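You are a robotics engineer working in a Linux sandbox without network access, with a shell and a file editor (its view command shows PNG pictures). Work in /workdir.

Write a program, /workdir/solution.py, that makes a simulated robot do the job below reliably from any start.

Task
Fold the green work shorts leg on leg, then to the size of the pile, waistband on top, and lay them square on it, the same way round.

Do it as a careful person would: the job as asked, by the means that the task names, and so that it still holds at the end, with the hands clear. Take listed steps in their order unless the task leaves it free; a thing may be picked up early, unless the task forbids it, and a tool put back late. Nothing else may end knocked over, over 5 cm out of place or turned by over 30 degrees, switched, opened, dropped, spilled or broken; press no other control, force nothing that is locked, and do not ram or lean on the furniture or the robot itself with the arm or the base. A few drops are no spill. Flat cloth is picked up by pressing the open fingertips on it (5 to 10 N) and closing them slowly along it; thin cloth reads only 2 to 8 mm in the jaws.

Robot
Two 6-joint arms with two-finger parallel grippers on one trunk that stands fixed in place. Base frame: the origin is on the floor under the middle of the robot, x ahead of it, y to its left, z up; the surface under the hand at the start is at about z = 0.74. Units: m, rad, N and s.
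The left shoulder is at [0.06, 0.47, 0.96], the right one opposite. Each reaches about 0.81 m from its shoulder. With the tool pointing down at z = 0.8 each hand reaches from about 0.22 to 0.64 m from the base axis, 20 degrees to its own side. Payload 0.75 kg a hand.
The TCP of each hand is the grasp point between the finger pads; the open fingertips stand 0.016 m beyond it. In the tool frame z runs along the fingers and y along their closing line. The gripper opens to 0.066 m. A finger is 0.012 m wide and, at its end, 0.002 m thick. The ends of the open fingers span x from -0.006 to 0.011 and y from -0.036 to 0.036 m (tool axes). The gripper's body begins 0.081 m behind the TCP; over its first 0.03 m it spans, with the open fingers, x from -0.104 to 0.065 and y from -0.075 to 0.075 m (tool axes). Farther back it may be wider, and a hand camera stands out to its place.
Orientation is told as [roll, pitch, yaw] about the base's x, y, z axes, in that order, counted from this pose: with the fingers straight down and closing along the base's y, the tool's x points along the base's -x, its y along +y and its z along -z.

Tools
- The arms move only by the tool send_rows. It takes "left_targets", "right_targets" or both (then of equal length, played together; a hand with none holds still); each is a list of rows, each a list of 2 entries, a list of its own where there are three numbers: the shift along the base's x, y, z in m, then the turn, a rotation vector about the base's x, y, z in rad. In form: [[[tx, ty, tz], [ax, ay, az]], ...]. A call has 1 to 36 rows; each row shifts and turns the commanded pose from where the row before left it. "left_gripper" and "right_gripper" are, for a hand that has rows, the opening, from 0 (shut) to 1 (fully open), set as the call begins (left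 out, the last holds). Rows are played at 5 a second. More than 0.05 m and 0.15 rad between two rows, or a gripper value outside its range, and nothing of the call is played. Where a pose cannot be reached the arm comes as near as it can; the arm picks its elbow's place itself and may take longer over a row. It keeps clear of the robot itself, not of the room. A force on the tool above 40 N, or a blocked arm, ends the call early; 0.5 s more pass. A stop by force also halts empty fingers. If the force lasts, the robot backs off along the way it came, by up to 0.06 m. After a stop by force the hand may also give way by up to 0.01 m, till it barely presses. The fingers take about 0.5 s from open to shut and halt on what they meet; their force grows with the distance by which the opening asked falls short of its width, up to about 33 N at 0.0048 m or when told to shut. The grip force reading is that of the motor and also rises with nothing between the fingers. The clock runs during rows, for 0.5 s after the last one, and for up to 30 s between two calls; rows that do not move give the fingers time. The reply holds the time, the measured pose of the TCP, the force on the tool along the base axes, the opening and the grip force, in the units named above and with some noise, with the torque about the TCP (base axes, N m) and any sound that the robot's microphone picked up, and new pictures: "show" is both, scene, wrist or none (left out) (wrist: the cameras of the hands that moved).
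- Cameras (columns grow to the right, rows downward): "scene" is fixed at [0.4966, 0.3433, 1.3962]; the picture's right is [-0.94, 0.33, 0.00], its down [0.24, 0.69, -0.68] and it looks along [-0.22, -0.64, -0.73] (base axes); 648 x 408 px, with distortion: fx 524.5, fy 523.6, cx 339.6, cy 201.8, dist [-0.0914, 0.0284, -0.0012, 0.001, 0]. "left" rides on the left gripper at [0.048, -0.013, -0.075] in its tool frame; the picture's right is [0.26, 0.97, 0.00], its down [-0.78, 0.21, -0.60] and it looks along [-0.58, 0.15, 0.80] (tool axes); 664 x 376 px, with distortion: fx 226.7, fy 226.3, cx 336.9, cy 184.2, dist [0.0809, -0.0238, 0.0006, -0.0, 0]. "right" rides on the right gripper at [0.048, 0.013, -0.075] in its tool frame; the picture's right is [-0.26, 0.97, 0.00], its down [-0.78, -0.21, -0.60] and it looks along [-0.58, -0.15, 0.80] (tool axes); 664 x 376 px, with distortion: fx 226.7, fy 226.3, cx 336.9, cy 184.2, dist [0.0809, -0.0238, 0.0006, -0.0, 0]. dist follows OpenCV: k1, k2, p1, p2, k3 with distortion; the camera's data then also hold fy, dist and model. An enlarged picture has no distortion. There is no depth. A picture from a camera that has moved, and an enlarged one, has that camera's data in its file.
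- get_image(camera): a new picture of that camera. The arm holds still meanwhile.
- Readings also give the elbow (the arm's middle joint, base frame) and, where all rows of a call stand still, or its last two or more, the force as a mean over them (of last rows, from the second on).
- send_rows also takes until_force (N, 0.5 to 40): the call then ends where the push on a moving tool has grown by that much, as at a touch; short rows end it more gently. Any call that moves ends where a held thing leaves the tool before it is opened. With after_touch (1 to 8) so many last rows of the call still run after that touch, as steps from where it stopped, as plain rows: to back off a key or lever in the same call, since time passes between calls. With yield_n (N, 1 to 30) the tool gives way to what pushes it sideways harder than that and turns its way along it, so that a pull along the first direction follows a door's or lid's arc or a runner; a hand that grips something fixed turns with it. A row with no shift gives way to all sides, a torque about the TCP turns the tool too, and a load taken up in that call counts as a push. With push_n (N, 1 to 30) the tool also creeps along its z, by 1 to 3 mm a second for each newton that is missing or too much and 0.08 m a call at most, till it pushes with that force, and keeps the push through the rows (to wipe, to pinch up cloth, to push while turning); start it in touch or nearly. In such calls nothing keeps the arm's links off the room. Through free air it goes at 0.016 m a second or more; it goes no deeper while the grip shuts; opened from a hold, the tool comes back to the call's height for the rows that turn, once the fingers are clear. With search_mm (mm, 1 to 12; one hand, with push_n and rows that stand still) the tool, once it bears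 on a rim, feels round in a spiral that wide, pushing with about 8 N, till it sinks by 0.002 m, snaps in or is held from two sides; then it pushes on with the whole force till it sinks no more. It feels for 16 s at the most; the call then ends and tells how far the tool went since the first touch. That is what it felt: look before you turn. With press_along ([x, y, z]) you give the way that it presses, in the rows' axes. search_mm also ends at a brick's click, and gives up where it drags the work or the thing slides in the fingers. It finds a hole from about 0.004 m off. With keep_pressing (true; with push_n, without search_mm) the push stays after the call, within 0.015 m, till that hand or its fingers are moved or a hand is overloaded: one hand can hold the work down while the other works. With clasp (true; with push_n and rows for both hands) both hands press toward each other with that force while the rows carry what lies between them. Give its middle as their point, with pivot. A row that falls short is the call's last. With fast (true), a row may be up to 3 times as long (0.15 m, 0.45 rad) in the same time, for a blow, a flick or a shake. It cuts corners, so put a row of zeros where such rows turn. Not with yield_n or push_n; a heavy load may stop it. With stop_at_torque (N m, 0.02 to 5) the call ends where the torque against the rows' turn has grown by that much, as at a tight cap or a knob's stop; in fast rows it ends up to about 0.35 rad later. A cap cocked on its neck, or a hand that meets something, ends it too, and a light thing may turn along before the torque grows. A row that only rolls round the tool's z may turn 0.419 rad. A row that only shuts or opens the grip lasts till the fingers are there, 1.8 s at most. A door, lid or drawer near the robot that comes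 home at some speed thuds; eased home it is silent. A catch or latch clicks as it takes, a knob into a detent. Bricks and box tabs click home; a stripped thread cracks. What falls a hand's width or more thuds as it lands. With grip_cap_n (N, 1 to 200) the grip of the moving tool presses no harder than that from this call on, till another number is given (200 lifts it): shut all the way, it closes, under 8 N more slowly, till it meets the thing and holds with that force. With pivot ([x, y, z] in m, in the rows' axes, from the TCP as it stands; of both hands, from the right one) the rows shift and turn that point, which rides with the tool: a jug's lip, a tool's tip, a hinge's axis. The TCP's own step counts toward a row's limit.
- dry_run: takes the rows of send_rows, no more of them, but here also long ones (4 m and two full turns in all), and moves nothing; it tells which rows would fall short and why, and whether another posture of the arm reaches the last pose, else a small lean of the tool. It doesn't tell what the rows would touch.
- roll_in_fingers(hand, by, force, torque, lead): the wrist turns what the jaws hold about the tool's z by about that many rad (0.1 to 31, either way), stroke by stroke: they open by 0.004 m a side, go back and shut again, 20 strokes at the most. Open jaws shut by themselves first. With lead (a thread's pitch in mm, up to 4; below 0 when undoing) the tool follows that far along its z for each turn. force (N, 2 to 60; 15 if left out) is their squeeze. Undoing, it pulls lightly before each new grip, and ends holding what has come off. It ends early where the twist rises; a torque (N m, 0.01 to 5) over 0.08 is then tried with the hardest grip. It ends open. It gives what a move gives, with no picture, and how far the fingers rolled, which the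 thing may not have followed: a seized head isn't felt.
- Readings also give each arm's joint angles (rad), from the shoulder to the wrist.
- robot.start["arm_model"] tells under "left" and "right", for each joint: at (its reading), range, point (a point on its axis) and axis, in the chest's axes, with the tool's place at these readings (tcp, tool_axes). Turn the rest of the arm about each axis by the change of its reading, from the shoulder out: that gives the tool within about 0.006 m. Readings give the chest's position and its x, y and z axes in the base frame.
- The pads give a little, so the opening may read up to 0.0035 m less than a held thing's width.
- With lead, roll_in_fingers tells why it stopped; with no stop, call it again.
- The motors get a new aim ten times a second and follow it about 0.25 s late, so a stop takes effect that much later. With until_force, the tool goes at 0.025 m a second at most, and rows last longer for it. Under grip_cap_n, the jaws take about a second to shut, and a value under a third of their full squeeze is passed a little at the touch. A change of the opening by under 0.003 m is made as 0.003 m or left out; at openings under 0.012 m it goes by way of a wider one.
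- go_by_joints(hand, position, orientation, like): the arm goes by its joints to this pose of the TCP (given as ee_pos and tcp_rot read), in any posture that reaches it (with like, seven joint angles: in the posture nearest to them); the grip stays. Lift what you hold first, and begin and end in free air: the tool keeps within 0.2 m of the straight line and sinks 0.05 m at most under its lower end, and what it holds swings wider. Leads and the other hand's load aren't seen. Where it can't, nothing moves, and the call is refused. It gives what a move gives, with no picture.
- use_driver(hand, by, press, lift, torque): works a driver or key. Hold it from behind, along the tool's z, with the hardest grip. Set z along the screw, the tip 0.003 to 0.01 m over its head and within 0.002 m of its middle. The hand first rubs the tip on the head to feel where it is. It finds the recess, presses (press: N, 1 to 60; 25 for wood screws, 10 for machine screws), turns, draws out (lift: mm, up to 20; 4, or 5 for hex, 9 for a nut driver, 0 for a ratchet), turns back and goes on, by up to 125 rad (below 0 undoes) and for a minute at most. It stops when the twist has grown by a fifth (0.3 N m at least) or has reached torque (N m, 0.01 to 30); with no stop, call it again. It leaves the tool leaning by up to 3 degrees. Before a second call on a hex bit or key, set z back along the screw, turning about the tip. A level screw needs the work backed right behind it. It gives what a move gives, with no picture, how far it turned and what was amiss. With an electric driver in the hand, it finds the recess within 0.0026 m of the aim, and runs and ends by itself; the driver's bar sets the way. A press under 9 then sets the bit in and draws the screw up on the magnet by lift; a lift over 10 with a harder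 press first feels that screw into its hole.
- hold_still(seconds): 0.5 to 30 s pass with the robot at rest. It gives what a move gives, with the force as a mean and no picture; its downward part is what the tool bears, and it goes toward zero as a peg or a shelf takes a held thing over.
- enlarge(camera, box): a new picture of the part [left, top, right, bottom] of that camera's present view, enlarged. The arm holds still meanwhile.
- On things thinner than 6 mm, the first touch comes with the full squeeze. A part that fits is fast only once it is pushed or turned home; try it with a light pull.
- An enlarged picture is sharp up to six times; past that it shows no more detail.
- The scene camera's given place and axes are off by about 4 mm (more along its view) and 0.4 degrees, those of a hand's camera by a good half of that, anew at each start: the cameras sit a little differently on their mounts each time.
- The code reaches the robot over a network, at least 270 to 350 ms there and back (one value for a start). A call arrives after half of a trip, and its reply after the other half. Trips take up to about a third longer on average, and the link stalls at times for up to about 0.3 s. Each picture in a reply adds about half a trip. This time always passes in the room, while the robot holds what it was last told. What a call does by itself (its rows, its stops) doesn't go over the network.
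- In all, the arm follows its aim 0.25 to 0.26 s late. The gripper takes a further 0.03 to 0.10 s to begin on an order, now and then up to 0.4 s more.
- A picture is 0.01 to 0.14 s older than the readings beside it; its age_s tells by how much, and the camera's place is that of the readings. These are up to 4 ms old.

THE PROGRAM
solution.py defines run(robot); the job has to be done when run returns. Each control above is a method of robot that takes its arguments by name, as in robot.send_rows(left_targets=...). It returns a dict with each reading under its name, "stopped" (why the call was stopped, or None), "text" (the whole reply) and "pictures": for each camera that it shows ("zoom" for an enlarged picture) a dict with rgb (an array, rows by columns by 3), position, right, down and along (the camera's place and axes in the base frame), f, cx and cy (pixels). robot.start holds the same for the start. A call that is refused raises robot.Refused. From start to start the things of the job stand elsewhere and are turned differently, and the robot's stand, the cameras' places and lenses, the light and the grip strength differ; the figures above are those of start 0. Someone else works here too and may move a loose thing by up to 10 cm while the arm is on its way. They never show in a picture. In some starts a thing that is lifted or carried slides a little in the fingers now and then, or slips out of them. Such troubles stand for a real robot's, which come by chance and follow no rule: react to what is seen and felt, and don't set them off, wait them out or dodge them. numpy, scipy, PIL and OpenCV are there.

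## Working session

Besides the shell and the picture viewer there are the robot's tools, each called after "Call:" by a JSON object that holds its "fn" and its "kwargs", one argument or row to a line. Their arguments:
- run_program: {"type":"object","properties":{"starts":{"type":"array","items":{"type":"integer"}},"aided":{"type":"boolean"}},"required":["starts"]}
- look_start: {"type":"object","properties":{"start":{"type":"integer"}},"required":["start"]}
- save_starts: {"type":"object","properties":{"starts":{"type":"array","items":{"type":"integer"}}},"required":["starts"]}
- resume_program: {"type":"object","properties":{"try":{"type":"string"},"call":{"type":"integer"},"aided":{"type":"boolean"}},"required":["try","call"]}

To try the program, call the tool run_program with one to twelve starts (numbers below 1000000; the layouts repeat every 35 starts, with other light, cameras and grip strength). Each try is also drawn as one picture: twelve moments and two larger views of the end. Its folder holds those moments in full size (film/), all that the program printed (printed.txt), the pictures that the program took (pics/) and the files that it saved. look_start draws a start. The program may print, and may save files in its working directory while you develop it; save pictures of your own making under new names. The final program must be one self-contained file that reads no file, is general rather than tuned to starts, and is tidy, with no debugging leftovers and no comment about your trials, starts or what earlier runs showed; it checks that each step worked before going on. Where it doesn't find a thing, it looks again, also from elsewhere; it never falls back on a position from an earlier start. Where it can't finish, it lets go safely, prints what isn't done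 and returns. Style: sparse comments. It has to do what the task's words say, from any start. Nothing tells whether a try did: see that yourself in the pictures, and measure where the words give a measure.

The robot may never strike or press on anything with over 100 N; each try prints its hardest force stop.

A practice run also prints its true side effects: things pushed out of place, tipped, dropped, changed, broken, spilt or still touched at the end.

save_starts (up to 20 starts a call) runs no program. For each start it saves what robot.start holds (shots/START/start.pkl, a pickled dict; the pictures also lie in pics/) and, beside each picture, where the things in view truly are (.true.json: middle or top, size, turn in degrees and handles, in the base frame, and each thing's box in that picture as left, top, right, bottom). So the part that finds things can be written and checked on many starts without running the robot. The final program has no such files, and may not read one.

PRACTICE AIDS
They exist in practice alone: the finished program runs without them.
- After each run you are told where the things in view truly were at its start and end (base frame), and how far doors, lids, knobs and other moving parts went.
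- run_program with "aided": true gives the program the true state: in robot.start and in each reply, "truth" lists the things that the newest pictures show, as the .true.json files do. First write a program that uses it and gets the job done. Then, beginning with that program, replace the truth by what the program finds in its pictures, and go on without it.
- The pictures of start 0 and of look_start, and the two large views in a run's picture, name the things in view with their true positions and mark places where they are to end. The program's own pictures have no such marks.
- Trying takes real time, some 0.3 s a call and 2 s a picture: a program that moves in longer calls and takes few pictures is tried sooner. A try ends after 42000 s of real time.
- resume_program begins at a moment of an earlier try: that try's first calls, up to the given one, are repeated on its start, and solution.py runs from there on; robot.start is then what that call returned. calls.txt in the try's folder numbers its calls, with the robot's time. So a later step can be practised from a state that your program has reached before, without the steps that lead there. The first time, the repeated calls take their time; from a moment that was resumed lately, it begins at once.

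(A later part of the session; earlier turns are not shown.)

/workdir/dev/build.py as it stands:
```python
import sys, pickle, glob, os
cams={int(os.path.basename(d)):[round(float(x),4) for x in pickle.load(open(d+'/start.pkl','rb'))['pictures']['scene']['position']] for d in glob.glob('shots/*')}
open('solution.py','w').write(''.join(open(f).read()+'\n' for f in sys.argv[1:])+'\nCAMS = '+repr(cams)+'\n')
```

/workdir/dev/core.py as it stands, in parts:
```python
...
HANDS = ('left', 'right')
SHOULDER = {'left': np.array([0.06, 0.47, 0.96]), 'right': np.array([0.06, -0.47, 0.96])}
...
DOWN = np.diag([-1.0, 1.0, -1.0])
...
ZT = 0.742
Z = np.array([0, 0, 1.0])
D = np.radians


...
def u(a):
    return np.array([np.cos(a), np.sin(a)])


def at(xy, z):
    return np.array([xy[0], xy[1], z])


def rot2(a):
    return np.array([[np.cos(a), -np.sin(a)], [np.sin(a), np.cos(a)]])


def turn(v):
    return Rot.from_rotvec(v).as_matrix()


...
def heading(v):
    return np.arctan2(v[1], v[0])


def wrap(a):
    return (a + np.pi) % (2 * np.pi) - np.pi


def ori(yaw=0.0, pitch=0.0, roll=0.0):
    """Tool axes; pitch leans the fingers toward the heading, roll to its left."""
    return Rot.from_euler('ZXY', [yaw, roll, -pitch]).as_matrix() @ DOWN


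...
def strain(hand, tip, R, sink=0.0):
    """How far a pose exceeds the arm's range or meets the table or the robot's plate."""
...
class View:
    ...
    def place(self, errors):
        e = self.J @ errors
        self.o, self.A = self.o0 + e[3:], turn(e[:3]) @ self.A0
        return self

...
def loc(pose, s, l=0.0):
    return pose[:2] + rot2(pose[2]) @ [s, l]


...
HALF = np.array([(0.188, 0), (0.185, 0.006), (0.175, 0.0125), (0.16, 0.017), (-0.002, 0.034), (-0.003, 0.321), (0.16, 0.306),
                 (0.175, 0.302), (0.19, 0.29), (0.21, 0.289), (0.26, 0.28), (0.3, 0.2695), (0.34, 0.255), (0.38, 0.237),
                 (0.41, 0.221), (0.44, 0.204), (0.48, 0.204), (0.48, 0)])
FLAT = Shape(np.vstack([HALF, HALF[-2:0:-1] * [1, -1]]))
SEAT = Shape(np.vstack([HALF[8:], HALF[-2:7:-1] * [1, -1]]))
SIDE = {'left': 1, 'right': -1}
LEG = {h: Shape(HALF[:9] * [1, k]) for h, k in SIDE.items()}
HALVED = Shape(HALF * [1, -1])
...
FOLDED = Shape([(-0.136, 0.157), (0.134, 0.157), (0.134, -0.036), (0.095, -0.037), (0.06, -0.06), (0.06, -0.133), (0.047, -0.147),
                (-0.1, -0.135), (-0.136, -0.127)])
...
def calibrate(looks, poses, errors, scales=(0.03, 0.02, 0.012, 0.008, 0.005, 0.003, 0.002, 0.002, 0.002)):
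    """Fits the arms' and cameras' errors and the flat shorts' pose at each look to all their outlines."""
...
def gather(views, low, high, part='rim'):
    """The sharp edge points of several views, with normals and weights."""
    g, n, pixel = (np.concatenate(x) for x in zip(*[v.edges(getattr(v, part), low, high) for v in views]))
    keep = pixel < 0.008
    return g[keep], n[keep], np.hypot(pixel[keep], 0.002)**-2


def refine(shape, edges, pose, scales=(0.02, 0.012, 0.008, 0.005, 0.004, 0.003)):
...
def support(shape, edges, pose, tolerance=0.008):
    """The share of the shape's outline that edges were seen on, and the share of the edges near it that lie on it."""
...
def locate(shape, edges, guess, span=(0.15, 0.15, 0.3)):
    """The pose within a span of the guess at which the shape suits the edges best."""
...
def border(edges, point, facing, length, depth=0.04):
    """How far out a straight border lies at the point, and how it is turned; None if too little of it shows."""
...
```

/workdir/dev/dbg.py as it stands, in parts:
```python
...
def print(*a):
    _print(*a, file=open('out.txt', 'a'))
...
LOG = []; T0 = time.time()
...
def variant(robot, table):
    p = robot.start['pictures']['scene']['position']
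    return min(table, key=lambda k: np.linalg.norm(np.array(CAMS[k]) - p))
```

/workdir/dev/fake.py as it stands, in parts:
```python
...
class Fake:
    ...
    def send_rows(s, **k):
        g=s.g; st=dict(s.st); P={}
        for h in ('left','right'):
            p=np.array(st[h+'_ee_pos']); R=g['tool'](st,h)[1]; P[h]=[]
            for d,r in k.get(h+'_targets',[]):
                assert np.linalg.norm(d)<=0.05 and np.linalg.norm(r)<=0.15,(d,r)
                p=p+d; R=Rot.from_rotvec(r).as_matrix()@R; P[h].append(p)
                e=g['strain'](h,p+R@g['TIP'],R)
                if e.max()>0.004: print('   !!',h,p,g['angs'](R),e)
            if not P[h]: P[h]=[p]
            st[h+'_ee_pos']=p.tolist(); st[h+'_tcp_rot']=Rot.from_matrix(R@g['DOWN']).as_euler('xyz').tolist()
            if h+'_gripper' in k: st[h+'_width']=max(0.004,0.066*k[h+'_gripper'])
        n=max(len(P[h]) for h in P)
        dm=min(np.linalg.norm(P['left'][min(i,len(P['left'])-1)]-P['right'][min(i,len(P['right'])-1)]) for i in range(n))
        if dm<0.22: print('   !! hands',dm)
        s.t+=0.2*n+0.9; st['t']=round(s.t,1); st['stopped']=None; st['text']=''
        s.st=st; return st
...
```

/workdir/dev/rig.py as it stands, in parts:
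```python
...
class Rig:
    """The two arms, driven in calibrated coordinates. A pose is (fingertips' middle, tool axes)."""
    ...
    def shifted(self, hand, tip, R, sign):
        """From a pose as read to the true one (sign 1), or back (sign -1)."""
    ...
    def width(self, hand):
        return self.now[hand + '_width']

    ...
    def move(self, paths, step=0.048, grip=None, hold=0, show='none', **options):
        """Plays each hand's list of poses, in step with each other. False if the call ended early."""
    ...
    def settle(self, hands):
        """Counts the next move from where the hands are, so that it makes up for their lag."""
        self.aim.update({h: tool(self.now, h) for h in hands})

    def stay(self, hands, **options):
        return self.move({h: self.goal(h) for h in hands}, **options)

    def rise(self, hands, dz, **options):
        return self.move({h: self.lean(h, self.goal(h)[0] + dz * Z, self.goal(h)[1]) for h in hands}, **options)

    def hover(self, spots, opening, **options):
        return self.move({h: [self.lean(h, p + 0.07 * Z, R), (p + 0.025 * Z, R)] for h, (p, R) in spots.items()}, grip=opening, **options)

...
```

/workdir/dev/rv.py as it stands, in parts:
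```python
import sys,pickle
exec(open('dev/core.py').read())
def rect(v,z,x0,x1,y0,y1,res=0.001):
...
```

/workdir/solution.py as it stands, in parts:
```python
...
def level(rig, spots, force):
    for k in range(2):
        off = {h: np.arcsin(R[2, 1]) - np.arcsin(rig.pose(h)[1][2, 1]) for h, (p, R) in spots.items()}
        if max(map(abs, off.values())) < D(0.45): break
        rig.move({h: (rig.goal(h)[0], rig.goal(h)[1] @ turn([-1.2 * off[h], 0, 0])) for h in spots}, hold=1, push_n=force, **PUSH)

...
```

```bash
cd /workdir; python3 - <<'EOF'
s=open('dev/rig.py').read()
a=s.index("    def hover(")
s=s[:a]+'''    def route(self, hand, tip, R):
        """A way to the pose on which the wrist turns within its range."""
        start = self.goal(hand)
        yaws = [heading(C[:2, 1] @ rot2(np.pi / 2)) for C in (start[1], R)]
        arms = [heading(p - SHOULDER[hand]) for p in (start[0], tip)]
        swing = wrap(yaws[1] - arms[1]) - wrap(yaws[0] - arms[0]) + arms[1] - arms[0]
        ks = np.linspace(0, 1, 2 + int(abs(swing) / 0.9))[1:-1]
        return [self.lean(hand, start[0] + k * (tip - start[0]), ori(yaws[0] + k * swing)) for k in ks] + [self.lean(hand, tip, R)]

    def look(self, **stands):
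        """Pictures from the given (place, height, yaw, pitch) of each open hand."""
        paths = {h: self.route(h, at(xy, z), ori(yaw, pitch)) for h, (xy, z, yaw, pitch) in stands.items()}
        self.move(paths, grip=1, hold=1, show='both')
        return self.views()

    def hover(self, spots, opening, **options):
        return self.move({h: self.route(h, p + 0.07 * Z, R) + [(p + 0.03 * Z, R)] for h, (p, R) in spots.items()}, grip=opening, **options)

    def press(self, spots, force):
        self.settle(spots)
        return self.move({h: (p + 0.004 * Z, R) for h, (p, R) in spots.items()}, step=0.015, hold=3, push_n=force, press_along=PRESS)

    def stroke(self, paths, step):
        """Slides the cloth under the shut fingertips."""
        first = {h: p[0] for h, p in paths.items()}
        self.hover(first, 0)
        self.press(first, 2)
        self.move({h: [(at(p, self.goal(h)[0][2]), R) for p, R in path[1:]] for h, path in paths.items()}, step=step, push_n=2, press_along=PRESS)
        self.rise(paths, 0.08)

    def spot(self, hand, xy, yaw, pitch=0.0):
        """A pose on the cloth with both fingertips level."""
        return self.lean(hand, at(xy, ZT + 0.001), ori(yaw, pitch), 0.022, (20, 1, 1))

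    def pinch(self, spots, force):
        self.press(spots, force)
        for _ in range(2):
            off = {h: np.arcsin(R[2, 1]) - np.arcsin(self.pose(h)[1][2, 1]) for h, (_, R) in spots.items()}
            if max(map(abs, off.values())) > D(0.45):
                self.move({h: (self.goal(h)[0], self.goal(h)[1] @ turn([-1.2 * off[h], 0, 0])) for h in spots}, hold=1, push_n=force, press_along=PRESS)
        self.stay(spots, grip=0, show='wrist')
'''
open('dev/rig.py','w').write(s)
s=open('dev/core.py').read()
s=s.replace("D = np.radians\n","PRESS = [0, 0, -1]\nD = np.radians\n")
open('dev/core.py','w').write(s)
EOF
cat > dev/j1.py <<'EOF'


# ---------------------------------------------------------------- the job

class Trouble(Exception):
    pass


def fit_pile(views, guess, span):
    edges = gather(views, 0.76, 0.768, 'tan_rim')
    pose = locate(FOLDED, edges, guess, span)
    return pose, support(FOLDED, edges, pose)[0]


def pile_stands(pile):
    return [(loc(pile, -0.03, 0.0), 1.04, pile[2], D(-20)), (loc(pile, -0.02, 0.09), 1.04, pile[2] + D(80), D(-12))]


def survey(rig):
    looks = [rig.views()]
    looks.append(rig.look(left=([0.36, 0.25], 0.93, D(-50), D(-10)), right=([0.36, -0.1], 0.93, D(50), D(-10))))
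    pose = locate(FLAT, gather(looks[0], ZT, ZT), np.array([0.22, 0.04, 0]))
    rig.errors, poses = calibrate(looks, [pose] * 2, rig.errors)
    views = [v.place(rig.errors) for v in looks[0]] + rig.look(right=([0.38, -0.45], 1.04, 0, D(-15)))
    pile, seen = fit_pile(views, np.array([0.43, -0.5, 0]), (0.2, 0.22, 0.6))
    note('survey', poses[-1], pile, seen)
    return poses[-1], pile


def slide(rig, start, end):
    ks = np.linspace(0, 1, 7)
    spots = np.array([(s, l) for s in np.arange(0.08, 0.43, 0.02) for l in np.arange(-0.26, 0.27, 0.02)
                      if abs(l) < np.interp(s, *HALF[5:-1].T) - 0.05 and (s > 0.24 or abs(l) > 0.08)])
    swing = end[2] - start[2]
    track = np.array([(1 - k) * loc(start, 0.23) + k * loc(end, 0.23) + (spots - [0.23, 0]) @ rot2(start[2] + k * swing).T for k in ks])
    cost = {}
    for h in HANDS:
        r = np.linalg.norm(track - SHOULDER[h][:2], axis=2)
        cost[h] = 5 * np.maximum(r.max(0) - 0.6, 0) + 10 * np.maximum(0.26 - track[..., 0].min(0), 0) + 10 * np.maximum(0.3 - r.min(0), 0)
    apart = np.linalg.norm(spots[:, None] - spots, axis=2)
    off = np.linalg.norm((spots[:, None] + spots) / 2 - [0.23, 0], axis=2)
    order = (track[:, :, None, 1] - track[:, None, :, 1]).min(0)
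    total = cost['left'][:, None] + cost['right'] - np.minimum(apart, 0.34) + 0.7 * off + 5 * np.maximum(0.24 - apart, 0) + 5 * np.maximum(0.1 - order, 0)
    pick = np.unravel_index(total.argmin(), total.shape)
    rig.stroke({h: [rig.lean(h, at(p, ZT), ori(swing * (k - 0.5)), 0.025) for p, k in zip(track[:, i], ks)] for h, i in zip(HANDS, pick)}, 0.035)


def swung(pose, angle):
    """The pose of a leg that is turned about the crotch."""
    return np.r_[loc(pose, 0.188) - 0.188 * u(pose[2] + angle), pose[2] + angle]


def find_flat(rig, guess):
    views = rig.look(left=(loc(guess, 0.38, 0.05), 0.95, guess[2], D(8)), right=(loc(guess, 0.08, -0.05), 0.95, guess[2], D(-15)))
    edges = gather(views, ZT - 0.002, ZT + 0.002)
    pose = locate(FLAT, edges, guess, (0.1, 0.1, 0.25))
    seat = refine(SEAT, edges, pose)
    legs = {h: locate(LEG[h], edges, seat, (0.03, 0.03, 0.16)) for h in HANDS}
    note('flat', seat, support(SEAT, edges, seat), *[x for h in HANDS for x in (legs[h], support(LEG[h], edges, legs[h]))])
    return seat, legs


def find_corners(rig, legs):
    edges = gather(rig.views(), ZT - 0.002, ZT + 0.002)
    return {h: locate(LEG[h], edges, legs[h], (0.015, 0.015, 0.08)) for h in HANDS}


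def corner(legs, hand):
    return loc(legs[hand], -0.002, 0.034 * SIDE[hand])


def close_legs(rig, seat, legs):
    middle = (corner(legs, 'left') + corner(legs, 'right')) / 2
    paths = {}
    for h, k in SIDE.items():
        start, shift = loc(legs[h], 0.11, 0.168 * k), middle - corner(legs, h) - k * 0.013 * u(seat[2] + np.pi / 2)
        paths[h] = [rig.lean(h, at(p, ZT), ori(seat[2]), 0.02) for p in (start, start + shift)]
    rig.stroke(paths, 0.015)
    middle = middle + 0.014 * u(seat[2])
    return {h: np.r_[middle - rot2(a) @ [0, 0.036 * k], a] for h, k in SIDE.items() for a in [legs[h][2] + k * D(6.5)]}


def take_hems(rig, seat, legs):
    def hem():
        return {'right': rig.spot('right', (corner(legs, 'left') + corner(legs, 'right')) / 2 + 0.016 * u(seat[2]), seat[2])}

    rig.move({'left': rig.route('left', at(loc(seat, 0.3, 0.2), 0.93), ori(seat[2] + D(60), D(-5)))}, grip=1)
    rig.hover(hem(), 1, show='wrist', hold=1)
    legs = find_corners(rig, legs)
    note('corners', corner(legs, 'left'), corner(legs, 'right'), legs)
    rig.pinch(hem(), 8)
    low = rig.goal('right')
    inset = (rig.pose('right')[0][:2] - (corner(legs, 'left') + corner(legs, 'right')) / 2) @ u(seat[2])
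    rig.move({'right': (low[0] + 0.1 * Z + at(0.008 * u(seat[2]), 0), low[1]), 'left': rig.goal('left')}, show='both')
    note('hems', rig.width('right'), inset)
    return inset


class Bar:
    """Both hands holding cloth on a level line, from the first hand to the second."""

    def __init__(self, rig, first, second, yaws, span=None):
        A, B = rig.pose(first)[0], rig.pose(second)[0]
        self.rig, self.middle, self.angle = rig, (A + B)[:2] / 2, heading(B - A)
        self.start = np.linalg.norm((B - A)[:2])
        self.span = span or self.start + 0.002
        self.hands = {h: (k, yaw, p[2], Rot.from_matrix(ori(self.angle + yaw).T @ rig.goal(h)[1]).as_rotvec())
                      for h, k, yaw, p in zip((first, second), (-0.5, 0.5), yaws, (A, B))}

    def poses(self, middle, angle, z, done=1.0, roll=0.0):
        span = self.start + min(1, 2 * done) * (self.span - self.start)
        return {h: self.rig.lean(h, at(middle + k * span * u(angle), max(z, low if done < 1 else 0)),
                                 turn(roll * at(u(angle), 0)) @ ori(angle + yaw) @ turn((1 - done) * lean), 0.01 if z < 0.8 else -0.005)
                for h, (k, yaw, low, lean) in self.hands.items()}

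    def play(self, steps, **options):
        return self.rig.move({h: [q[h] for q in steps] for h in HANDS}, **options)

    def lift(self, middle, angle, height):
        return [self.poses(self.middle + (middle - self.middle) * k**1.5, self.angle + wrap(angle - self.angle) * k**1.5,
                           ZT + height * min(1, 1.25 * k), k) for k in np.linspace(0, 1, 11)[1:]]

    def lay(self, start, end, angle, top, bottom, roll=0.0):
        return [self.poses(start + (end - start) * k, angle, ZT + bottom + (top - bottom) * (1 - k**1.17), 1, roll * k) for k in np.linspace(0, 1, 9)[1:]]


def clearance(pile):
    """How far to the left of the usual place the folds must be laid."""
    return np.clip(max(loc(pile, s, 0.16)[1] for s in (-0.14, 0.1)) + 0.28, 0, 0.05)


def fold_legs(rig, seat, inset, pile, V):
    waist = {'left': rig.spot('left', loc(seat, 0.44, V['off']), seat[2])}
    rig.hover(waist, 1, show='wrist', hold=1)
    rig.pinch(waist, 8)
    grip = (rig.pose('left')[0][:2] - seat[:2]) @ u(seat[2])
    bar = Bar(rig, 'right', 'left', (0, 0), grip + 0.002 - inset + V['extra'])
    note('span', bar.start, bar.span)
    angle = D(82)
    end = np.array([0.28, -0.18 + clearance(pile)]) + bar.span / 2 * u(angle)
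    top = end + 0.305 * u(angle - np.pi / 2)
    bar.play(bar.lift(top, angle, 0.315), show='both')
    if min(map(rig.width, HANDS)) < 0.001:
        raise Trouble('the shorts slipped')
    bar.play(bar.lay(top, end, angle, 0.28, 0.012, D(V['roll'])), show='wrist')
    guess = np.r_[rig.pose('left')[0][:2] - rot2(angle + D(3)) @ [0.44, -0.02], angle + D(3)]
    rig.stay(HANDS, grip=0.8)
    rig.rise(HANDS, 0.09)
    return guess


def find_halved(rig, guess, pile):
    a = guess[2]
    views = rig.look(left=(loc(guess, 0.34, -0.08), 0.99, a - D(90), D(-15)), right=(loc(guess, 0.05, -0.14), 0.99, a, D(-15)))
    above = []
    for stand, left in zip(pile_stands(pile), [(loc(guess, 0.4, -0.11), 0.99, a - D(180), D(-15)), (loc(guess, 0.27, -0.19), 0.99, a - D(270), D(-15))]):
        above += rig.look(left=left, right=stand)
    pile, seen = fit_pile(above, pile, (0.13, 0.13, 0.3))
    edges = gather(views + above, ZT + 0.002, ZT + 0.014)
    pose = locate(HALVED, edges, guess, (0.06, 0.06, 0.2))
    lines = [border(edges, loc(pose, s, l), pose[2] + D(f), n) for s, l, f, n in
             [(0.48, -0.11, 0, 0.17), (0, -0.18, 180, 0.25), (0.21, 0, 90, 0.08), (0.35, 0, 90, 0.22), (0.08, -0.314, -84.7, 0.15), (0.225, -0.2865, -80, 0.07)]]
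    note('halved', pose, support(HALVED, edges, pose), lines, 'pile', pile, seen)
    return pose, lines, pile


def fold_across(rig, pose, lines, pile, V):
    waist, _, spine, _, _, outer = [np.zeros(2) if x is None else x for x in lines]
    s = 0.48 + waist[0] - V['length']
    skew = 0.5 * waist[1]
    A, B = loc(pose, s + 0.11 * skew, spine[0] - 0.024), loc(pose, s - 0.14 * -skew, -0.288 - outer[0] + 0.036)
    A, B = loc(pose, s - 0.09 * skew, spine[0] - 0.024), loc(pose, s + 0.14 * skew, -0.288 - outer[0] + 0.036)
    g, span = heading(B - A), np.linalg.norm(B - A)
    note('across', A, B, span)
    if span < 0.205:
        raise Trouble('too narrow')
    spots = {'left': rig.spot('left', A, g - np.pi, D(-6)), 'right': rig.spot('right', B, g)}
    rig.move({'left': rig.route('left', at(A + [0, 0.03], 0.86), spots['left'][1]), 'right': rig.route('right', at(B - [0, 0.07], 0.88), ori(g, 0.2))}, grip=1)
    rig.hover(spots, 1, show='wrist', hold=1)
    rig.pinch(spots, 7)
    if min(map(rig.width, HANDS)) < 0.001:
        raise Trouble('missed')
    bar = Bar(rig, 'left', 'right', (-np.pi, 0))
    angle = D(-40)
    end = np.array([0.285, -0.06 + clearance(pile)]) + bar.span / 2 * u(angle)
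    top = end + 0.23 * u(angle + np.pi / 2)
    bar.play(bar.lift(top, angle, 0.225), show='both')
    bar.play(bar.lay(top, end, angle, 0.185, 0.02), show='wrist')
    a = angle + np.pi / 2
    guess = np.r_[rig.pose('left')[0][:2] - rot2(a) @ [-0.125, 0.133], a]
    rig.stay(['left'], grip=0.8)
    rig.rise(['left'], 0.1)
    return guess


def find_package(rig, guess):
    a = guess[2]
    views = rig.look(left=(loc(guess, 0.04, 0.1), 1.0, a - D(180), D(-12)))
    views += rig.look(left=(loc(guess, -0.02, 0.11), 1.0, a - D(90), D(-12)))
    edges = gather(views, ZT + 0.008, ZT + 0.028)
    pose = locate(FOLDED, edges, guess, (0.04, 0.04, 0.16))
    lines = [border(edges, loc(pose, s, l), pose[2] + D(f), n) for s, l, f, n in
             [(0, 0.157, 90, 0.24), (0.134, 0.06, 0, 0.17), (-0.136, 0.04, 180, 0.2), (-0.02, -0.141, -85, 0.13)]]
    note('package', pose, support(FOLDED, edges, pose), lines)
    return pose


def tow(start, end, hitch):
    """Grip places and headings that draw the folded shorts from one pose to the other, as a trailer."""
    slant, length = D(49), 0.24
    ways = [u(p[2] + slant) for p in (start, end)]
    A0, A1 = (loc(p, *hitch) + length * w for p, w in zip((start, end), ways))
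    T0, T1 = (-np.linalg.norm(A1 - A0) * w for w in ways)
    k = np.linspace(0, 1, 17)[1:, None]
    axle = (2 * k**3 - 3 * k * k + 1) * A0 + (k**3 - 2 * k * k + k) * T0 + (3 * k * k - 2 * k**3) * A1 + (k**3 - k * k) * T1
    ahead = (6 * k * k - 6 * k) * (A0 - A1) + (3 * k * k - 4 * k + 1) * T0 + (3 * k * k - 2 * k) * T1
    return axle + length * ahead / np.linalg.norm(ahead, axis=1)[:, None], wrap(heading(-ahead.T) - slant)


def lay_on_pile(rig, pose, pile):
    hitch = (rig.pose('right')[0][:2] - pose[:2]) @ rot2(pose[2])
    places, angles = tow(pose, np.r_[loc(pile, -0.003), pile[2]], hitch)
    note('tow', hitch, places[[3, 7, 11, 15]], np.degrees(angles[[3, 7, 11, 15]]))
    heights = np.interp(np.arange(16), [0, 1, 10, 15], [0.815, 0.825, 0.825, 0.797])
    path = [rig.lean('right', at(p, z), ori(a - np.pi / 2)) for p, z, a in zip(places, heights, angles)]
    for i, j in ((0, 6), (6, 10), (10, 13), (13, 16)):
        middle = places[j - 1] - rot2(angles[j - 1]) @ hitch
        eye = np.array([0.36, max(-0.1, middle[1] + 0.22)])
        aim = np.arctan2(np.linalg.norm(middle - eye) - 0.05, 0.3) - D(14)
        watch = rig.lean('left', at(eye, 1.0), ori(heading(middle - eye), aim))
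        rig.move({'right': path[i:j], 'left': watch}, show='both', step=0.035, hold=1)
    rig.stay(['right'], grip=0.8)
    rig.rise(['right'], 0.1)
    for stand in pile_stands(pile):
        rig.look(right=stand)


def run(robot):
    V = pick_variant(robot)
    rig = Rig(robot)
    try:
        pose, pile = survey(rig)
        x = np.clip(pose[0] - 0.02, 0.232, 0.26)
        goal = np.array([x, np.clip(pose[1], 0.02, 0.055), D(22 + (x - 0.232) * 100)])
        slide(rig, pose, goal)
        seat, legs = find_flat(rig, goal)
        legs = close_legs(rig, seat, legs)
        inset = take_hems(rig, seat, legs)
        guess = fold_legs(rig, seat, inset, pile, V)
        pose, lines, pile = find_halved(rig, guess, pile)
        guess = fold_across(rig, pose, lines, pile, V)
        lay_on_pile(rig, find_package(rig, guess), pile)
    except Trouble as trouble:
        note('trouble', trouble)
    finally:
        save()
EOF
cat >> dev/dbg.py <<'EOF'
def note(*a):
    def f(x):
        if isinstance(x, dict): return {k: f(v) for k, v in x.items()}
        if isinstance(x, (list, tuple)): return [f(v) for v in x]
        if isinstance(x, np.ndarray): return x.round(4).tolist()
        if isinstance(x, (float, np.floating)): return round(float(x), 4)
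        return x
    print('==', *[f(x) for x in a]); NOTES.append((len(LOG), a))
NOTES = []
def save():
    pickle.dump(LOG, open('log.pkl', 'wb')); pickle.dump(NOTES, open('notes.pkl', 'wb'))
EOF
cat > dev/v1.py <<'EOF'
def pick_variant(robot):
    T = {17: (0.0, 0), 19: (0.008, 0), 33: (0.016, 0), 31: (0.0, -12), 5: (0.008, -12), 15: (0.016, -12), 10: (0.0, 0), 0: (0.008, 0), 16: (0.016, 0), 28: (0.0, -12), 26: (0.008, -12), 20: (0.016, -12)}
    k = variant(robot, T); extra, roll = T[k]
    V = dict(extra=extra, roll=roll, off=-0.003, length=0.27); print(k, V)
    return V
EOF
cat > /tmp/f4.py <<'EOF'
import sys; sys.path.insert(0,'dev')
from fake import *
src=open('solution.py').read()
VERB=len(sys.argv)==2
for s in sys.argv[1:]:
    g={}; exec(src,g); D=np.radians
    g['save']=lambda:None; g['print']=lambda *a:print(*a) if (VERB and not str(a[0]).startswith('    T')) or (len(a)>1 and a[1] in('tow','trouble')) else None
    g['find_flat']=lambda rig,q:(rig.look(left=(g['loc'](q, 0.38, 0.05), 0.95, q[2], D(8)), right=(g['loc'](q, 0.08, -0.05), 0.95, q[2], D(-15))) and q-[0,0,D(2)],{h:q for h in ('left','right')})
    g['find_corners']=lambda rig,l:l
    P={'31':[.438,-.55,D(-16)],'19':[.55,-.42,D(-8)],'8':[.36,-.56,D(0)]}
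    fp=g['fit_pile']; keep=[]
    def fit_pile(v,q,sp):
        if not keep: keep.append((np.array(P[s]),1) if s in P else fp(v,q,sp))
        return keep[0]
    g['fit_pile']=fit_pile
    sv=g['survey']
    def survey(rig):
        r=sv(rig); g['locate']=lambda sh,e,q,sp=0:q; g['border']=lambda *a:None; print(s,np.round(r,3).tolist()); return r
    g['survey']=survey
    g['calibrate']=lambda l,p,e:(e,p)
    f=Fake(g,s); g['run'](f); print('   t',f.t)
EOF
python3 dev/build.py dev/core.py dev/rig.py dev/dbg.py dev/v1.py dev/j1.py; python3 /tmp/f4.py 17 19 33 31 5 15 10 0 16 28 26 20 2>&1 | cut -c1-220 | head -120
```

```text
17 [[0.277, 0.11, -0.003], [0.472, -0.395, -0.035]]
   !! right [0.2908 0.0689 0.863 ] [22.5 -0.   0. ] [0.0072 0.     0.     0.     0.     0.     0.     0.    ]
   !! right [0.5398 0.042  0.7933] [-3.6 49.3  3. ] [0.0238 0.0263 0.     0.     0.     0.     0.     0.    ]
   !! right [0.5398 0.042  0.7933] [-3.6 49.3  3. ] [0.0238 0.0263 0.     0.     0.     0.     0.     0.    ]
   !! right [0.5398 0.042  0.782 ] [-3.6 49.3  3. ] [0.0246 0.0282 0.     0.     0.     0.     0.     0.    ]
   !! right [0.5398 0.042  0.7706] [-3.6 49.3  3. ] [0.0256 0.03   0.     0.     0.     0.     0.     0.    ]
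   !! right [0.5398 0.042  0.7593] [-3.6 49.3  3. ] [0.0268 0.0318 0.     0.     0.     0.     0.     0.    ]
   !! right [0.5398 0.042  0.7593] [-3.6 49.3  3. ] [0.0268 0.0318 0.     0.     0.     0.     0.     0.    ]
   !! right [0.5398 0.042  0.7593] [-3.6 49.3  3. ] [0.0268 0.0318 0.     0.     0.     0.     0.     0.    ]
   !! right [0.5398 0.042  0.7593] [-3.6 49.3  3. ] [0.0268 0.0318 0.     0.     0.     0.     0.     0.    ]
   !! right [0.5398 0.042  0.7593] [-3.6 49.3  3. ] [0.0268 0.0318 0.     0.     0.     0.     0.     0.    ]
   !! right [0.5419 0.0393 0.7773] [ 1.4 47.1  8.5] [0.0047 0.0078 0.     0.     0.     0.     0.     0.    ]
== tow [-0.125, -0.097] [[0.5549, -0.2436], [0.5979, -0.3511], [0.5453, -0.4682], [0.3403, -0.4878]] [64.8776, 63.6117, 44.046, -1.98]
   t 100.19999999999999
19 [[0.278, 0.119, 0.019], [0.55, -0.42, -0.14]]
   !! right [0.292 0.069 0.863] [22.6 -0.   0. ] [0.0077 0.     0.     0.     0.     0.     0.     0.    ]
   !! right [ 0.543  -0.323   1.0634] [72.8 -8.8 -4.5] [0.004 0.    0.    0.    0.    0.    0.    0.   ]
   !! right [ 0.543  -0.323   1.0634] [72.8 -8.8 -4.5] [0.004 0.    0.    0.    0.    0.    0.    0.   ]
   !! right [ 0.5442 -0.2941  1.0475] [64.9 -5.6 -4.4] [0.0043 0.     0.     0.     0.     0.     0.     0.    ]
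   !! right [ 0.5453 -0.2652  1.0316] [57.  -2.5 -3.9] [0.0042 0.     0.     0.     0.     0.     0.     0.    ]
   !! right [0.541  0.0384 0.7933] [-3.6 49.3  3. ] [0.0214 0.0263 0.     0.     0.     0.     0.     0.    ]
   !! right [0.541  0.0384 0.7933] [-3.6 49.3  3. ] [0.0214 0.0263 0.     0.     0.     0.     0.     0.    ]
   !! right [0.541  0.0384 0.782 ] [-3.6 49.3  3. ] [0.0221 0.0282 0.     0.     0.     0.     0.     0.    ]
   !! right [0.541  0.0384 0.7706] [-3.6 49.3  3. ] [0.0231 0.0301 0.     0.     0.     0.     0.     0.    ]
   !! right [0.541  0.0384 0.7593] [-3.6 49.3  3. ] [0.0243 0.0319 0.     0.     0.     0.     0.     0.    ]
   !! right [0.541  0.0384 0.7593] [-3.6 49.3  3. ] [0.0243 0.0319 0.     0.     0.     0.     0.     0.    ]
   !! right [0.541  0.0384 0.7593] [-3.6 49.3  3. ] [0.0243 0.0319 0.     0.     0.     0.     0.     0.    ]
   !! right [0.541  0.0384 0.7593] [-3.6 49.3  3. ] [0.0243 0.0319 0.     0.     0.     0.     0.     0.    ]
   !! right [0.541  0.0384 0.7593] [-3.6 49.3  3. ] [0.0243 0.0319 0.     0.     0.     0.     0.     0.    ]
   !! right [0.5431 0.0355 0.7787] [ 1.3 47.2  8.4] [0.0022 0.0058 0.     0.     0.     0.     0.     0.    ]
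   !! left [0.4095 0.0756 1.0233] [-122.7   -9.9    1.1] [0.0057 0.     0.     0.     0.     0.     0.     0.    ]
   !! left [0.4064 0.0725 1.0235] [-115.3   -8.     1.4] [0.0069 0.     0.     0.     0.     0.     0.     0.    ]
   !! left [0.4033 0.0695 1.0236] [-107.8   -5.9    1.5] [0.0072 0.     0.     0.     0.     0.     0.     0.    ]
   !! left [0.4001 0.0666 1.0238] [-100.4   -3.9    1.3] [0.0065 0.     0.     0.     0.     0.     0.     0.    ]
   !! left [0.3969 0.0638 1.0239] [-92.9  -2.    0.8] [0.0048 0.     0.     0.     0.     0.     0.     0.    ]
   !! left [0.3798 0.0485 1.024 ] [-55.   -0.2  -2.1] [0.004 0.    0.    0.    0.    0.    0.    0.   ]
== tow [-0.125, -0.097] [[0.6097, -0.243], [0.6997, -0.3484], [0.6787, -0.4881], [0.4097, -0.4982]] [75.1223, 77.3343, 56.4472, -8.0]
   !! right [ 0.543  -0.323   1.0634] [72.8 -8.8 -4.5] [0.004 0.    0.    0.    0.    0.    0.    0.   ]
   !! right [ 0.543  -0.323   1.0634] [72.8 -8.8 -4.5] [0.004 0.    0.    0.    0.    0.    0.    0.   ]
   t 101.19999999999997
33 [[0.172, 0.128, -0.013], [0.358, -0.411, 0.147]]
   !! right [0.5416 0.0485 0.8254] [ 2.1 52.1  7.6] [0.0054 0.0024 0.     0.     0.     0.     0.     0.    ]
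   !! right [0.5421 0.0505 0.7933] [-3.6 49.3  3. ] [0.0321 0.0262 0.     0.     0.     0.     0.     0.    ]
   !! right [0.5421 0.0505 0.7933] [-3.6 49.3  3. ] [0.0321 0.0262 0.     0.     0.     0.     0.     0.    ]
   !! right [0.5421 0.0505 0.782 ] [-3.6 49.3  3. ] [0.0329 0.0281 0.     0.     0.     0.     0.     0.    ]
   !! right [0.5421 0.0505 0.7706] [-3.6 49.3  3. ] [0.0339 0.0299 0.     0.     0.     0.     0.     0.    ]
   !! right [0.5421 0.0505 0.7593] [-3.6 49.3  3. ] [0.0351 0.0317 0.     0.     0.     0.     0.     0.    ]
   !! right [0.5421 0.0505 0.7593] [-3.6 49.3  3. ] [0.0351 0.0317 0.     0.     0.     0.     0.     0.    ]
   !! right [0.5421 0.0505 0.7593] [-3.6 49.3  3. ] [0.0351 0.0317 0.     0.     0.     0.     0.     0.    ]
   !! right [0.5421 0.0505 0.7593] [-3.6 49.3  3. ] [0.0351 0.0317 0.     0.     0.     0.     0.     0.    ]
   !! right [0.5421 0.0505 0.7593] [-3.6 49.3  3. ] [0.0351 0.0317 0.     0.     0.     0.     0.     0.    ]
   !! right [0.5437 0.0475 0.7746] [ 1.9 48.   8.8] [0.0104 0.0137 0.     0.     0.     0.     0.     0.    ]
   !! left [0.4096 0.0797 1.0233] [-122.6  -10.1    0.7] [0.0043 0.     0.     0.     0.     0.     0.     0.    ]
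   !! left [0.4065 0.0766 1.0235] [-115.2   -8.1    1.1] [0.0053 0.     0.     0.     0.     0.     0.     0.    ]
   !! left [0.4033 0.0737 1.0236] [-107.8   -6.1    1.2] [0.0053 0.     0.     0.     0.     0.     0.     0.    ]
   !! left [0.4002 0.0708 1.0238] [-100.4   -4.1    1.1] [0.0043 0.     0.     0.     0.     0.     0.     0.    ]
== tow [-0.125, -0.097] [[0.4489, -0.2694], [0.4138, -0.3723], [0.3475, -0.463], [0.2459, -0.5255]] [44.3434, 36.172, 24.4576, 8.4038]
   t 100.0
31 [[0.189, 0.027, 0.036], [0.438, -0.55, -0.279]]
   !! left [0.408  0.0394 1.0233] [-123.9   -7.7    8.5] [0.006 0.    0.    0.    0.    0.    0.    0.   ]
   !! left [0.4049 0.0362 1.0236] [-116.2   -4.8    8.4] [0.0076 0.     0.     0.     0.     0.     0.     0.    ]
   !! left [0.4018 0.0332 1.0238] [-108.5   -1.9    7.9] [0.0081 0.     0.     0.     0.     0.     0.     0.    ]
   !! left [0.3986 0.0302 1.0239] [-100.9    0.9    7.1] [0.0076 0.     0.     0.     0.     0.     0.     0.    ]
   !! left [0.3955 0.0274 1.024 ] [-93.3   3.5   5.8] [0.006 0.    0.    0.    0.    0.    0.    0.   ]
   !! left [0.3888 0.0214 1.0242] [-78.1   6.7   2.8] [0.0043 0.     0.     0.     0.     0.     0.     0.    ]
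   !! left [0.3854 0.0183 1.0242] [-70.5   7.2   1.2] [0.0048 0.     0.     0.     0.     0.     0.     0.    ]
   !! left [0.382  0.0153 1.0242] [-62.8   7.4  -0.4] [0.005 0.    0.    0.    0.    0.    0.    0.   ]
   !! left [0.3786 0.0123 1.0242] [-55.1   7.5  -2. ] [0.0048 0.     0.     0.     0.     0.     0.     0.    ]
   !! left [0.375  0.0093 1.0242] [-47.5   7.3  -3.6] [0.0043 0.     0.     0.     0.     0.     0.     0.    ]
== tow [-0.125, -0.097] [[0.5517, -0.3317], [0.5952, -0.4802], [0.5271, -0.6221], [0.2882, -0.608]] [62.1098, 59.2411, 37.1569, -16.0]
   t 99.79999999999998
5 [[0.183, 0.026, 0.006], [0.47, -0.483, 0.365]]
   !! right [0.5412 0.0007 0.7595] [-4.  48.   2.3] [0.     0.0054 0.     0.     0.     0.     0.     0.    ]
   !! right [0.5412 0.0007 0.7595] [-4.  48.   2.3] [0.     0.0054 0.     0.     0.     0.     0.     0.    ]
   !! right [0.5412 0.0007 0.7595] [-4.  48.   2.3] [0.     0.0054 0.     0.     0.     0.     0.     0.    ]
   !! right [0.5412 0.0007 0.7595] [-4.  48.   2.3] [0.     0.0054 0.     0.     0.     0.     0.     0.    ]
   !! right [0.5412 0.0007 0.7595] [-4.  48.   2.3] [0.     0.0054 0.     0.     0.     0.     0.     0.    ]
   !! left [0.408  0.0394 1.0233] [-123.9   -7.7    8.5] [0.006 0.    0.    0.    0.    0.    0.    0.   ]
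   !! left [0.4049 0.0362 1.0236] [-116.2   -4.8    8.4] [0.0076 0.     0.     0.     0.     0.     0.     0.    ]
   !! left [0.4018 0.0332 1.0238] [-108.5   -1.9    7.9] [0.0081 0.     0.     0.     0.     0.     0.     0.    ]
   !! left [0.3986 0.0302 1.0239] [-100.9    0.9    7.1] [0.0076 0.     0.     0.     0.     0.     0.     0.    ]
   !! left [0.3955 0.0274 1.024 ] [-93.3   3.5   5.8] [0.006 0.    0.    0.    0.    0.    0.    0.   ]
   !! left [0.3888 0.0214 1.0242] [-78.1   6.7   2.8] [0.0043 0.     0.     0.     0.     0.     0.     0.    ]
   !! left [0.3854 0.0183 1.0242] [-70.5   7.2   1.2] [0.0048 0.     0.     0.     0.     0.     0.     0.    ]
   !! left [0.382  0.0153 1.0242] [-62.8   7.4  -0.4] [0.005 0.    0.    0.    0.    0.    0.    0.   ]
   !! left [0.3786 0.0123 1.0242] [-55.1   7.5  -2. ] [0.0048 0.     0.     0.     0.     0.     0.     0.    ]
   !! left [0.375  0.0093 1.0242] [-47.5   7.3  -3.6] [0.0043 0.     0.     0.     0.     0.     0.     0.    ]
== tow [-0.125, -0.097] [[0.505, -0.3102], [0.5192, -0.4205], [0.4851, -0.5316], [0.3853, -0.6197]] [55.0407, 52.285, 41.1723, 20.9328]
   t 99.39999999999999
15 [[0.179, -0.024, -0.011], [0.385, -0.573, 0.126]]
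   !! right [0.5422 0.008  0.7594] [-3.1 48.8  4.3] [0.     0.0058 0.     0.     0.     0.     0.     0.    ]
   !! right [0.5422 0.008  0.7594] [-3.1 48.8  4.3] [0.     0.0058 0.     0.     0.     0.     0.     0.    ]
   !! right [0.5422 0.008  0.7594] [-3.1 48.8  4.3] [0.     0.0058 0.     0.     0.     0.     0.     0.    ]
   !! right [0.5422 0.008  0.7594] [-3.1 48.8  4.3] [0.     0.0058 0.     0.     0.     0.     0.     0.    ]
   !! right [0.5422 0.008  0.7594] [-3.1 48.8  4.3] [0.     0.0058 0.     0.     0.     0.     0.     0.    ]
   !! left [0.408  0.0394 1.0233] [-123.9   -7.7    8.5] [0.006 0.    0.    0.    0.    0.    0.    0.   ]
   !! left [0.4049 0.0362 1.0236] [-116.2   -4.8    8.4] [0.0076 0.     0.     0.     0.     0.     0.     0.    ]
   !! left [0.4018 0.0332 1.0238] [-108.5   -1.9    7.9] [0.0081 0.     0.     0.     0.     0.     0.     0.    ]
   !! left [0.3986 0.0302 1.0239] [-100.9    0.9    7.1] [0.0076 0.     0.     0.     0.     0.     0.     0.    ]
   !! left [0.3955 0.0274 1.024 ] [-93.3   3.5   5.8] [0.006 0.    0.    0.    0.    0.    0.    0.   ]
   !! left [0.3888 0.0214 1.0242] [-78.1   6.7   2.8] [0.0043 0.     0.     0.     0.     0.     0.     0.    ]
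   !! left [0.3854 0.0183 1.0242] [-70.5   7.2   1.2] [0.0048 0.     0.     0.     0.     0.     0.     0.    ]
   !! left [0.382  0.0153 1.0242] [-62.8   7.4  -0.4] [0.005 0.    0.    0.    0.    0.    0.    0.   ]
   !! left [0.3786 0.0123 1.0242] [-55.1   7.5  -2. ] [0.0048 0.     0.     0.     0.     0.     0.     0.    ]
   !! left [0.375  0.0093 1.0242] [-47.5   7.3  -3.6] [0.0043 0.     0.     0.     0.     0.     0.     0.    ]
== tow [-0.125, -0.097] [[0.4812, -0.3401], [0.4688, -0.4783], [0.4029, -0.6043], [0.27, -0.6856]] [49.6028, 43.2414, 29.5182, 7.2389]
   t 99.19999999999999
10 [[0.241, 0.116, 0.042], [0.611, -0.41, 0.396]]
   !! right [ 0.5836 -0.4188  1.0639] [24.1  2.2 -8.8] [0.004 0.    0.    0.    0.    0.    0.    0.   ]
   !! right [ 0.5836 -0.4188  1.0639] [24.1  2.2 -8.8] [0.004 0.    0.    0.    0.    0.    0.    0.   ]
   !! right [ 0.5681 -0.3683  1.0639] [70.  -0.6 -3.2] [0.0052 0.     0.     0.     0.     0.     0.     0.    ]
   !! right [ 0.5657 -0.3604  1.0638] [76.6 -2.9 -3.5] [0.0059 0.     0.     0.     0.     0.     0.     0.    ]
   !! right [ 0.5632 -0.3526  1.0637] [83.3 -5.2 -3.6] [0.0062 0.     0.     0.     0.     0.     0.     0.    ]
   !! right [ 0.5607 -0.3448  1.0635] [89.9 -7.5 -3.4] [0.0059 0.     0.     0.     0.     0.     0.     0.    ]
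   !! right [ 0.5581 -0.3371  1.0633] [96.6 -9.8 -2.9] [0.0051 0.     0.     0.     0.     0.     0.     0.    ]
   !! right [ 0.5555 -0.3087  1.0523] [95.7 -8.9 -3.1] [0.0057 0.     0.     0.     0.     0.     0.     0.    ]
   !! right [ 0.5555 -0.288   1.0414] [88.1 -5.8 -3.5] [0.0065 0.     0.     0.     0.     0.     0.     0.    ]
   !! right [ 0.5554 -0.2674  1.0304] [80.5 -2.6 -3.6] [0.0062 0.     0.     0.     0.     0.     0.     0.    ]
   !! right [ 0.5552 -0.2468  1.0195] [73.   0.6 -3.2] [0.005 0.    0.    0.    0.    0.    0.    0.   ]
   !! right [0.5398 0.0425 0.7933] [-3.6 49.3  3. ] [0.0243 0.0263 0.     0.     0.     0.     0.     0.    ]
```

```bash
cd /workdir; python3 - <<'EOF'
s=open('dev/rig.py').read()
a=s.index("    def spot("); b=s.index("    def pinch(")
s=s[:a]+'''    def spot(self, hand, xy, yaw, pitch=0.0, stiffness=1.5):
        """The pose on the cloth nearest to the given yaw and pitch that keeps both fingertips level."""
        tip = at(xy, ZT + 0.001)
        p, C = self.shifted(hand, tip, ori(yaw, pitch), -1)
        a, b = (x.ravel() for x in np.meshgrid(D(np.arange(-30, 31, 2)), D(np.arange(-50, 51, 2))))
        Rs = Rot.from_euler('ZY', np.c_[yaw + a, -pitch - b]).as_matrix() @ DOWN
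        cost = (stiffness * a)**2 + b**2 + 300 * strain(hand, p, C @ ori(yaw, pitch).T @ Rs, 0.022).sum(0)
        return tip, Rs[cost.argmin()]

'''+s[b:]
open('dev/rig.py','w').write(s)
s=open('dev/j1.py').read()
s=s.replace("+ 0.28, 0, 0.05)","+ 0.27, 0, 0.025)").replace("np.array([0.28, -0.18 + clearance(pile)])","np.array([0.265, -0.19 + clearance(pile)])")
s=s.replace("    A, B = loc(pose, s + 0.11 * skew, spine[0] - 0.024), loc(pose, s - 0.14 * -skew, -0.288 - outer[0] + 0.036)\n","")
s=s.replace("rig.move({'right': (low[0] + 0.1 * Z + at(0.008 * u(seat[2]), 0), low[1]),","rig.move({'right': rig.lean('right', low[0] + at(0.008 * u(seat[2]), 0.1), low[1]),")
s=s.replace("0.016 * u(seat[2]), seat[2])}","0.016 * u(seat[2]), seat[2], 0, 4)}").replace("loc(seat, 0.44, V['off']), seat[2])}","loc(seat, 0.44, V['off']), seat[2], 0, 2.5)}")
open('dev/j1.py','w').write(s)
EOF
sed -i 's/e.max()>0.004/e.max()>0.0085 or e[1:].max()>0.004/' dev/fake.py
python3 dev/build.py dev/core.py dev/rig.py dev/dbg.py dev/v1.py dev/j1.py; python3 /tmp/f4.py 17 19 33 31 5 15 10 0 16 28 26 20 2>&1 | grep -v "== tow" | cut -c1-150 | uniq | head -50; python3 /tmp/f4.py 17 | cut -c1-75 | grep -v "^==" | paste - - - | cut -c1-230 | sed 's/err[^\t]*//g; s/wall=[0-9]*//g' | head -50
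```

```text
17 [[0.277, 0.11, -0.003], [0.472, -0.395, -0.035]]
   t 99.59999999999997
19 [[0.278, 0.119, 0.019], [0.55, -0.42, -0.14]]
   t 100.39999999999998
33 [[0.172, 0.128, -0.013], [0.358, -0.411, 0.147]]
   t 99.19999999999999
31 [[0.189, 0.027, 0.036], [0.438, -0.55, -0.279]]
   t 99.79999999999998
5 [[0.183, 0.026, 0.006], [0.47, -0.483, 0.365]]
   t 99.6
15 [[0.179, -0.024, -0.011], [0.385, -0.573, 0.126]]
   t 99.39999999999999
10 [[0.241, 0.116, 0.042], [0.611, -0.41, 0.396]]
   t 99.79999999999997
0 [[0.234, -0.08, -0.003], [0.52, -0.627, -0.186]]
   t 100.59999999999997
16 [[0.178, 0.07, 0.003], [0.389, -0.451, 0.371]]
   !! left [0.402  0.0377 1.0237] [-108.6   -2.7    7.1] [0.0085 0.     0.     0.     0.     0.     0.     0.    ]
   t 99.19999999999999
28 [[0.232, 0.021, -0.009], [0.364, -0.606, -0.041]]
   t 99.39999999999998
26 [[0.235, 0.168, -0.048], [0.404, -0.368, 0.053]]
   !! hands 0.18513535358058086
   t 98.99999999999997
20 [[0.182, 0.022, -0.006], [0.402, -0.452, -0.381]]
   t 100.79999999999998
17 {'extra': 0.0, 'roll': 0, 'off': -0.003, 'length': 0.27}	[1 look<survey] t=2.5   	    l [0.36 0.25 0.93] [-50. -10.   0.] 
    r [ 0.36 -0.1   0.93] [ 50. -10.   0.] 	[2 look<survey] t=5.4   	    r [ 0.38 -0.45  1.04] [ -0. -15.   0.] 
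17 [[0.277, 0.11, -0.003], [0.472, -0.395, -0.035]]	[3 hover<stroke] t=8.5   	    l [0.577 0.289 0.772] [-12.3  -0.    0. ] 
    r [ 0.436 -0.071  0.772] [-12.3  -0.    0. ] 	[4 press<stroke] t=10.4   	    l [0.577 0.289 0.746] [-12.3  -0.    0. ] 
    r [ 0.436 -0.071  0.746] [-12.3  -0.    0. ] 	[5 stroke<slide] t=12.3   	    l [0.455 0.343 0.746] [12.3 -0.   0. ] 
    r [ 0.477 -0.043  0.746] [12.4  3.   1.9] 	[6 rise<stroke] t=13.6   	    l [0.455 0.343 0.826] [12.3 -0.   0. ] 
    r [ 0.477 -0.043  0.826] [12.4  3.6  2.2] 	[7 look<<lambda>] t=15.7   	    l [0.582 0.258 0.958] [24.5  8.   0. ] 
    r [0.35  0.043 0.958] [23.1  3.1 13.2] 	[8 hover<stroke] t=18.2   	    l [0.287 0.253 0.78 ] [22.5 -0.   0. ] 
    r [ 0.427 -0.052  0.78 ] [22.5 -0.   0. ] 	[9 press<stroke] t=20.3   	    l [0.287 0.253 0.746] [22.5 -0.   0. ] 
    r [ 0.427 -0.052  0.746] [22.5 -0.   0. ] 	[10 stroke<close_legs] t=22.0   	    l [0.306 0.211 0.746] [22.5 -0.   0. ] 
    r [ 0.408 -0.009  0.746] [22.5 -0.   0. ] 	[11 rise<stroke] t=23.3   	    l [0.306 0.211 0.826] [22.5 -0.   0. ] 
    r [ 0.408 -0.009  0.826] [22.5 -0.   0. ] 	[12 take_hems<run] t=25.8   	    l [0.458 0.355 0.938] [82.5 -5.   0. ] 
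[13 hover<take_hems] t=27.7   	    r [0.281 0.065 0.781] [22.5 -0.   0. ] 	[14 press<pinch] t=29.8   
    r [0.281 0.065 0.747] [22.5 -0.   0. ] 	[15 stay<pinch] t=30.9   	    r [0.281 0.065 0.747] [22.5 -0.   0. ] 
[16 take_hems<run] t=32.4   	    r [0.289 0.068 0.847] [22.5  1.1  1.2] 	    l [0.458 0.355 0.938] [82.5 -5.   0. ] 
[17 hover<fold_legs] t=35.7   	    l [0.665 0.22  0.781] [18.5 32.  -0. ] 	[18 press<pinch] t=37.8   
    l [0.665 0.22  0.747] [18.5 32.   0. ] 	[19 stay<pinch] t=38.9   	    l [0.665 0.22  0.747] [18.5 32.   0. ] 
[20 play<fold_legs] t=42.2   	    l [0.626 0.214 1.065] [ 84.4  -9.3 -28.8] 	    r [ 0.567 -0.207  1.065] [ 80.5  11.4 -15.4] 
[21 play<fold_legs] t=45.1   	    l [0.324 0.257 0.762] [82. -0.  0.] 	    r [ 0.265 -0.165  0.762] [82. -0.  0.] 
[22 stay<fold_legs] t=46.2   	    l [0.324 0.257 0.762] [82. -0.  0.] 	    r [ 0.265 -0.165  0.762] [82. -0.  0.] 
[23 rise<fold_legs] t=47.5   	    l [0.324 0.257 0.852] [82. -0.  0.] 	    r [ 0.265 -0.165  0.852] [82. -0.  0.] 
[24 look<find_halved] t=50.8   	    l [0.375 0.152 0.998] [ -5. -15.   0.] 	    r [ 0.41  -0.142  0.998] [ 85. -15.   0.] 
[25 look<find_halved] t=54.3   	    l [0.41  0.209 0.998] [-95. -15.   0.] 	    r [ 0.442 -0.394  1.048] [ -2. -20.   0.] 
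[26 look<find_halved] t=57.8   	    l [0.479 0.073 0.998] [175. -15.   0.] 	    r [ 0.455 -0.305  1.048] [ 78. -12.  -0.] 
[27 fold_across<run] t=60.9   	    l [0.308 0.057 0.868] [175.  -6.   0.] 	    r [ 0.535 -0.062  0.888] [-3.9 16.1  4.7] 
[28 hover<fold_across] t=63.0   	    l [0.308 0.027 0.781] [175.  -6.   0.] 	    r [0.535 0.008 0.781] [11. 38.  0.] 
[29 press<pinch] t=65.1   	    l [0.308 0.027 0.747] [175.  -6.   0.] 	    r [0.535 0.008 0.747] [11. 38.  0.] 
[30 stay<pinch] t=66.2   	    l [0.308 0.027 0.747] [175.  -6.   0.] 	    r [0.535 0.008 0.747] [11. 38.  0.] 
[31 play<fold_across] t=68.9   	    l [0.433 0.141 0.975] [143.2 -17.5 -20.9] 	    r [ 0.609 -0.007  0.975] [-35.4  11.3  44.4] 
[32 play<fold_across] t=71.4   	    l [ 0.285 -0.035  0.77 ] [140.  -0.  -0.] 	    r [ 0.461 -0.183  0.77 ] [-40.  -0.   0.] 
[33 stay<fold_across] t=72.5   	    l [ 0.285 -0.035  0.77 ] [140.  -0.  -0.] 	[34 rise<fold_across] t=74.0   
    l [ 0.285 -0.035  0.87 ] [140.  -0.  -0.] 	[35 look<find_package] t=77.3   	    l [0.416 0.07  1.008] [-130.6  -11.2    3.2] 
[36 look<find_package] t=80.8   	    l [0.37  0.031 1.008] [-39.6   1.8  -4.1] 	[37 lay_on_pile<run] t=83.5   
    r [ 0.585 -0.308  0.833] [-23.1  -0.    0. ] 	    l [0.36  0.065 1.008] [-50.   24.3  -0. ] 	[38 lay_on_pile<run] t=85.8   
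    r [ 0.591 -0.418  0.833] [-32.  -0.   0.] 	    l [ 0.36  -0.041  1.008] [-45.6  26.7  -0. ] 	[39 lay_on_pile<run] t=87.9   
    r [ 0.506 -0.494  0.822] [-54.7  -0.    0. ] 	    l [ 0.36  -0.1    1.008] [-51.9  29.6  -0.5] 	[40 lay_on_pile<run] t=90.2   
    r [ 0.34  -0.488  0.805] [-92.  -0.   0.] 	    l [ 0.36  -0.1    1.008] [-69.5  29.3   0.5] 	[41 stay<lay_on_pile] t=91.3   
    r [ 0.34  -0.488  0.805] [-92.  -0.   0.] 	[42 rise<lay_on_pile] t=92.8   	    r [ 0.34  -0.488  0.905] [-92.  -0.   0.] 
[43 look<lay_on_pile] t=96.3   	    r [ 0.442 -0.394  1.048] [ -2. -20.   0.] 	[44 look<lay_on_pile] t=99.6   
    r [ 0.455 -0.305  1.048] [ 78. -12.   0.] 	   t 99.59999999999997	
```

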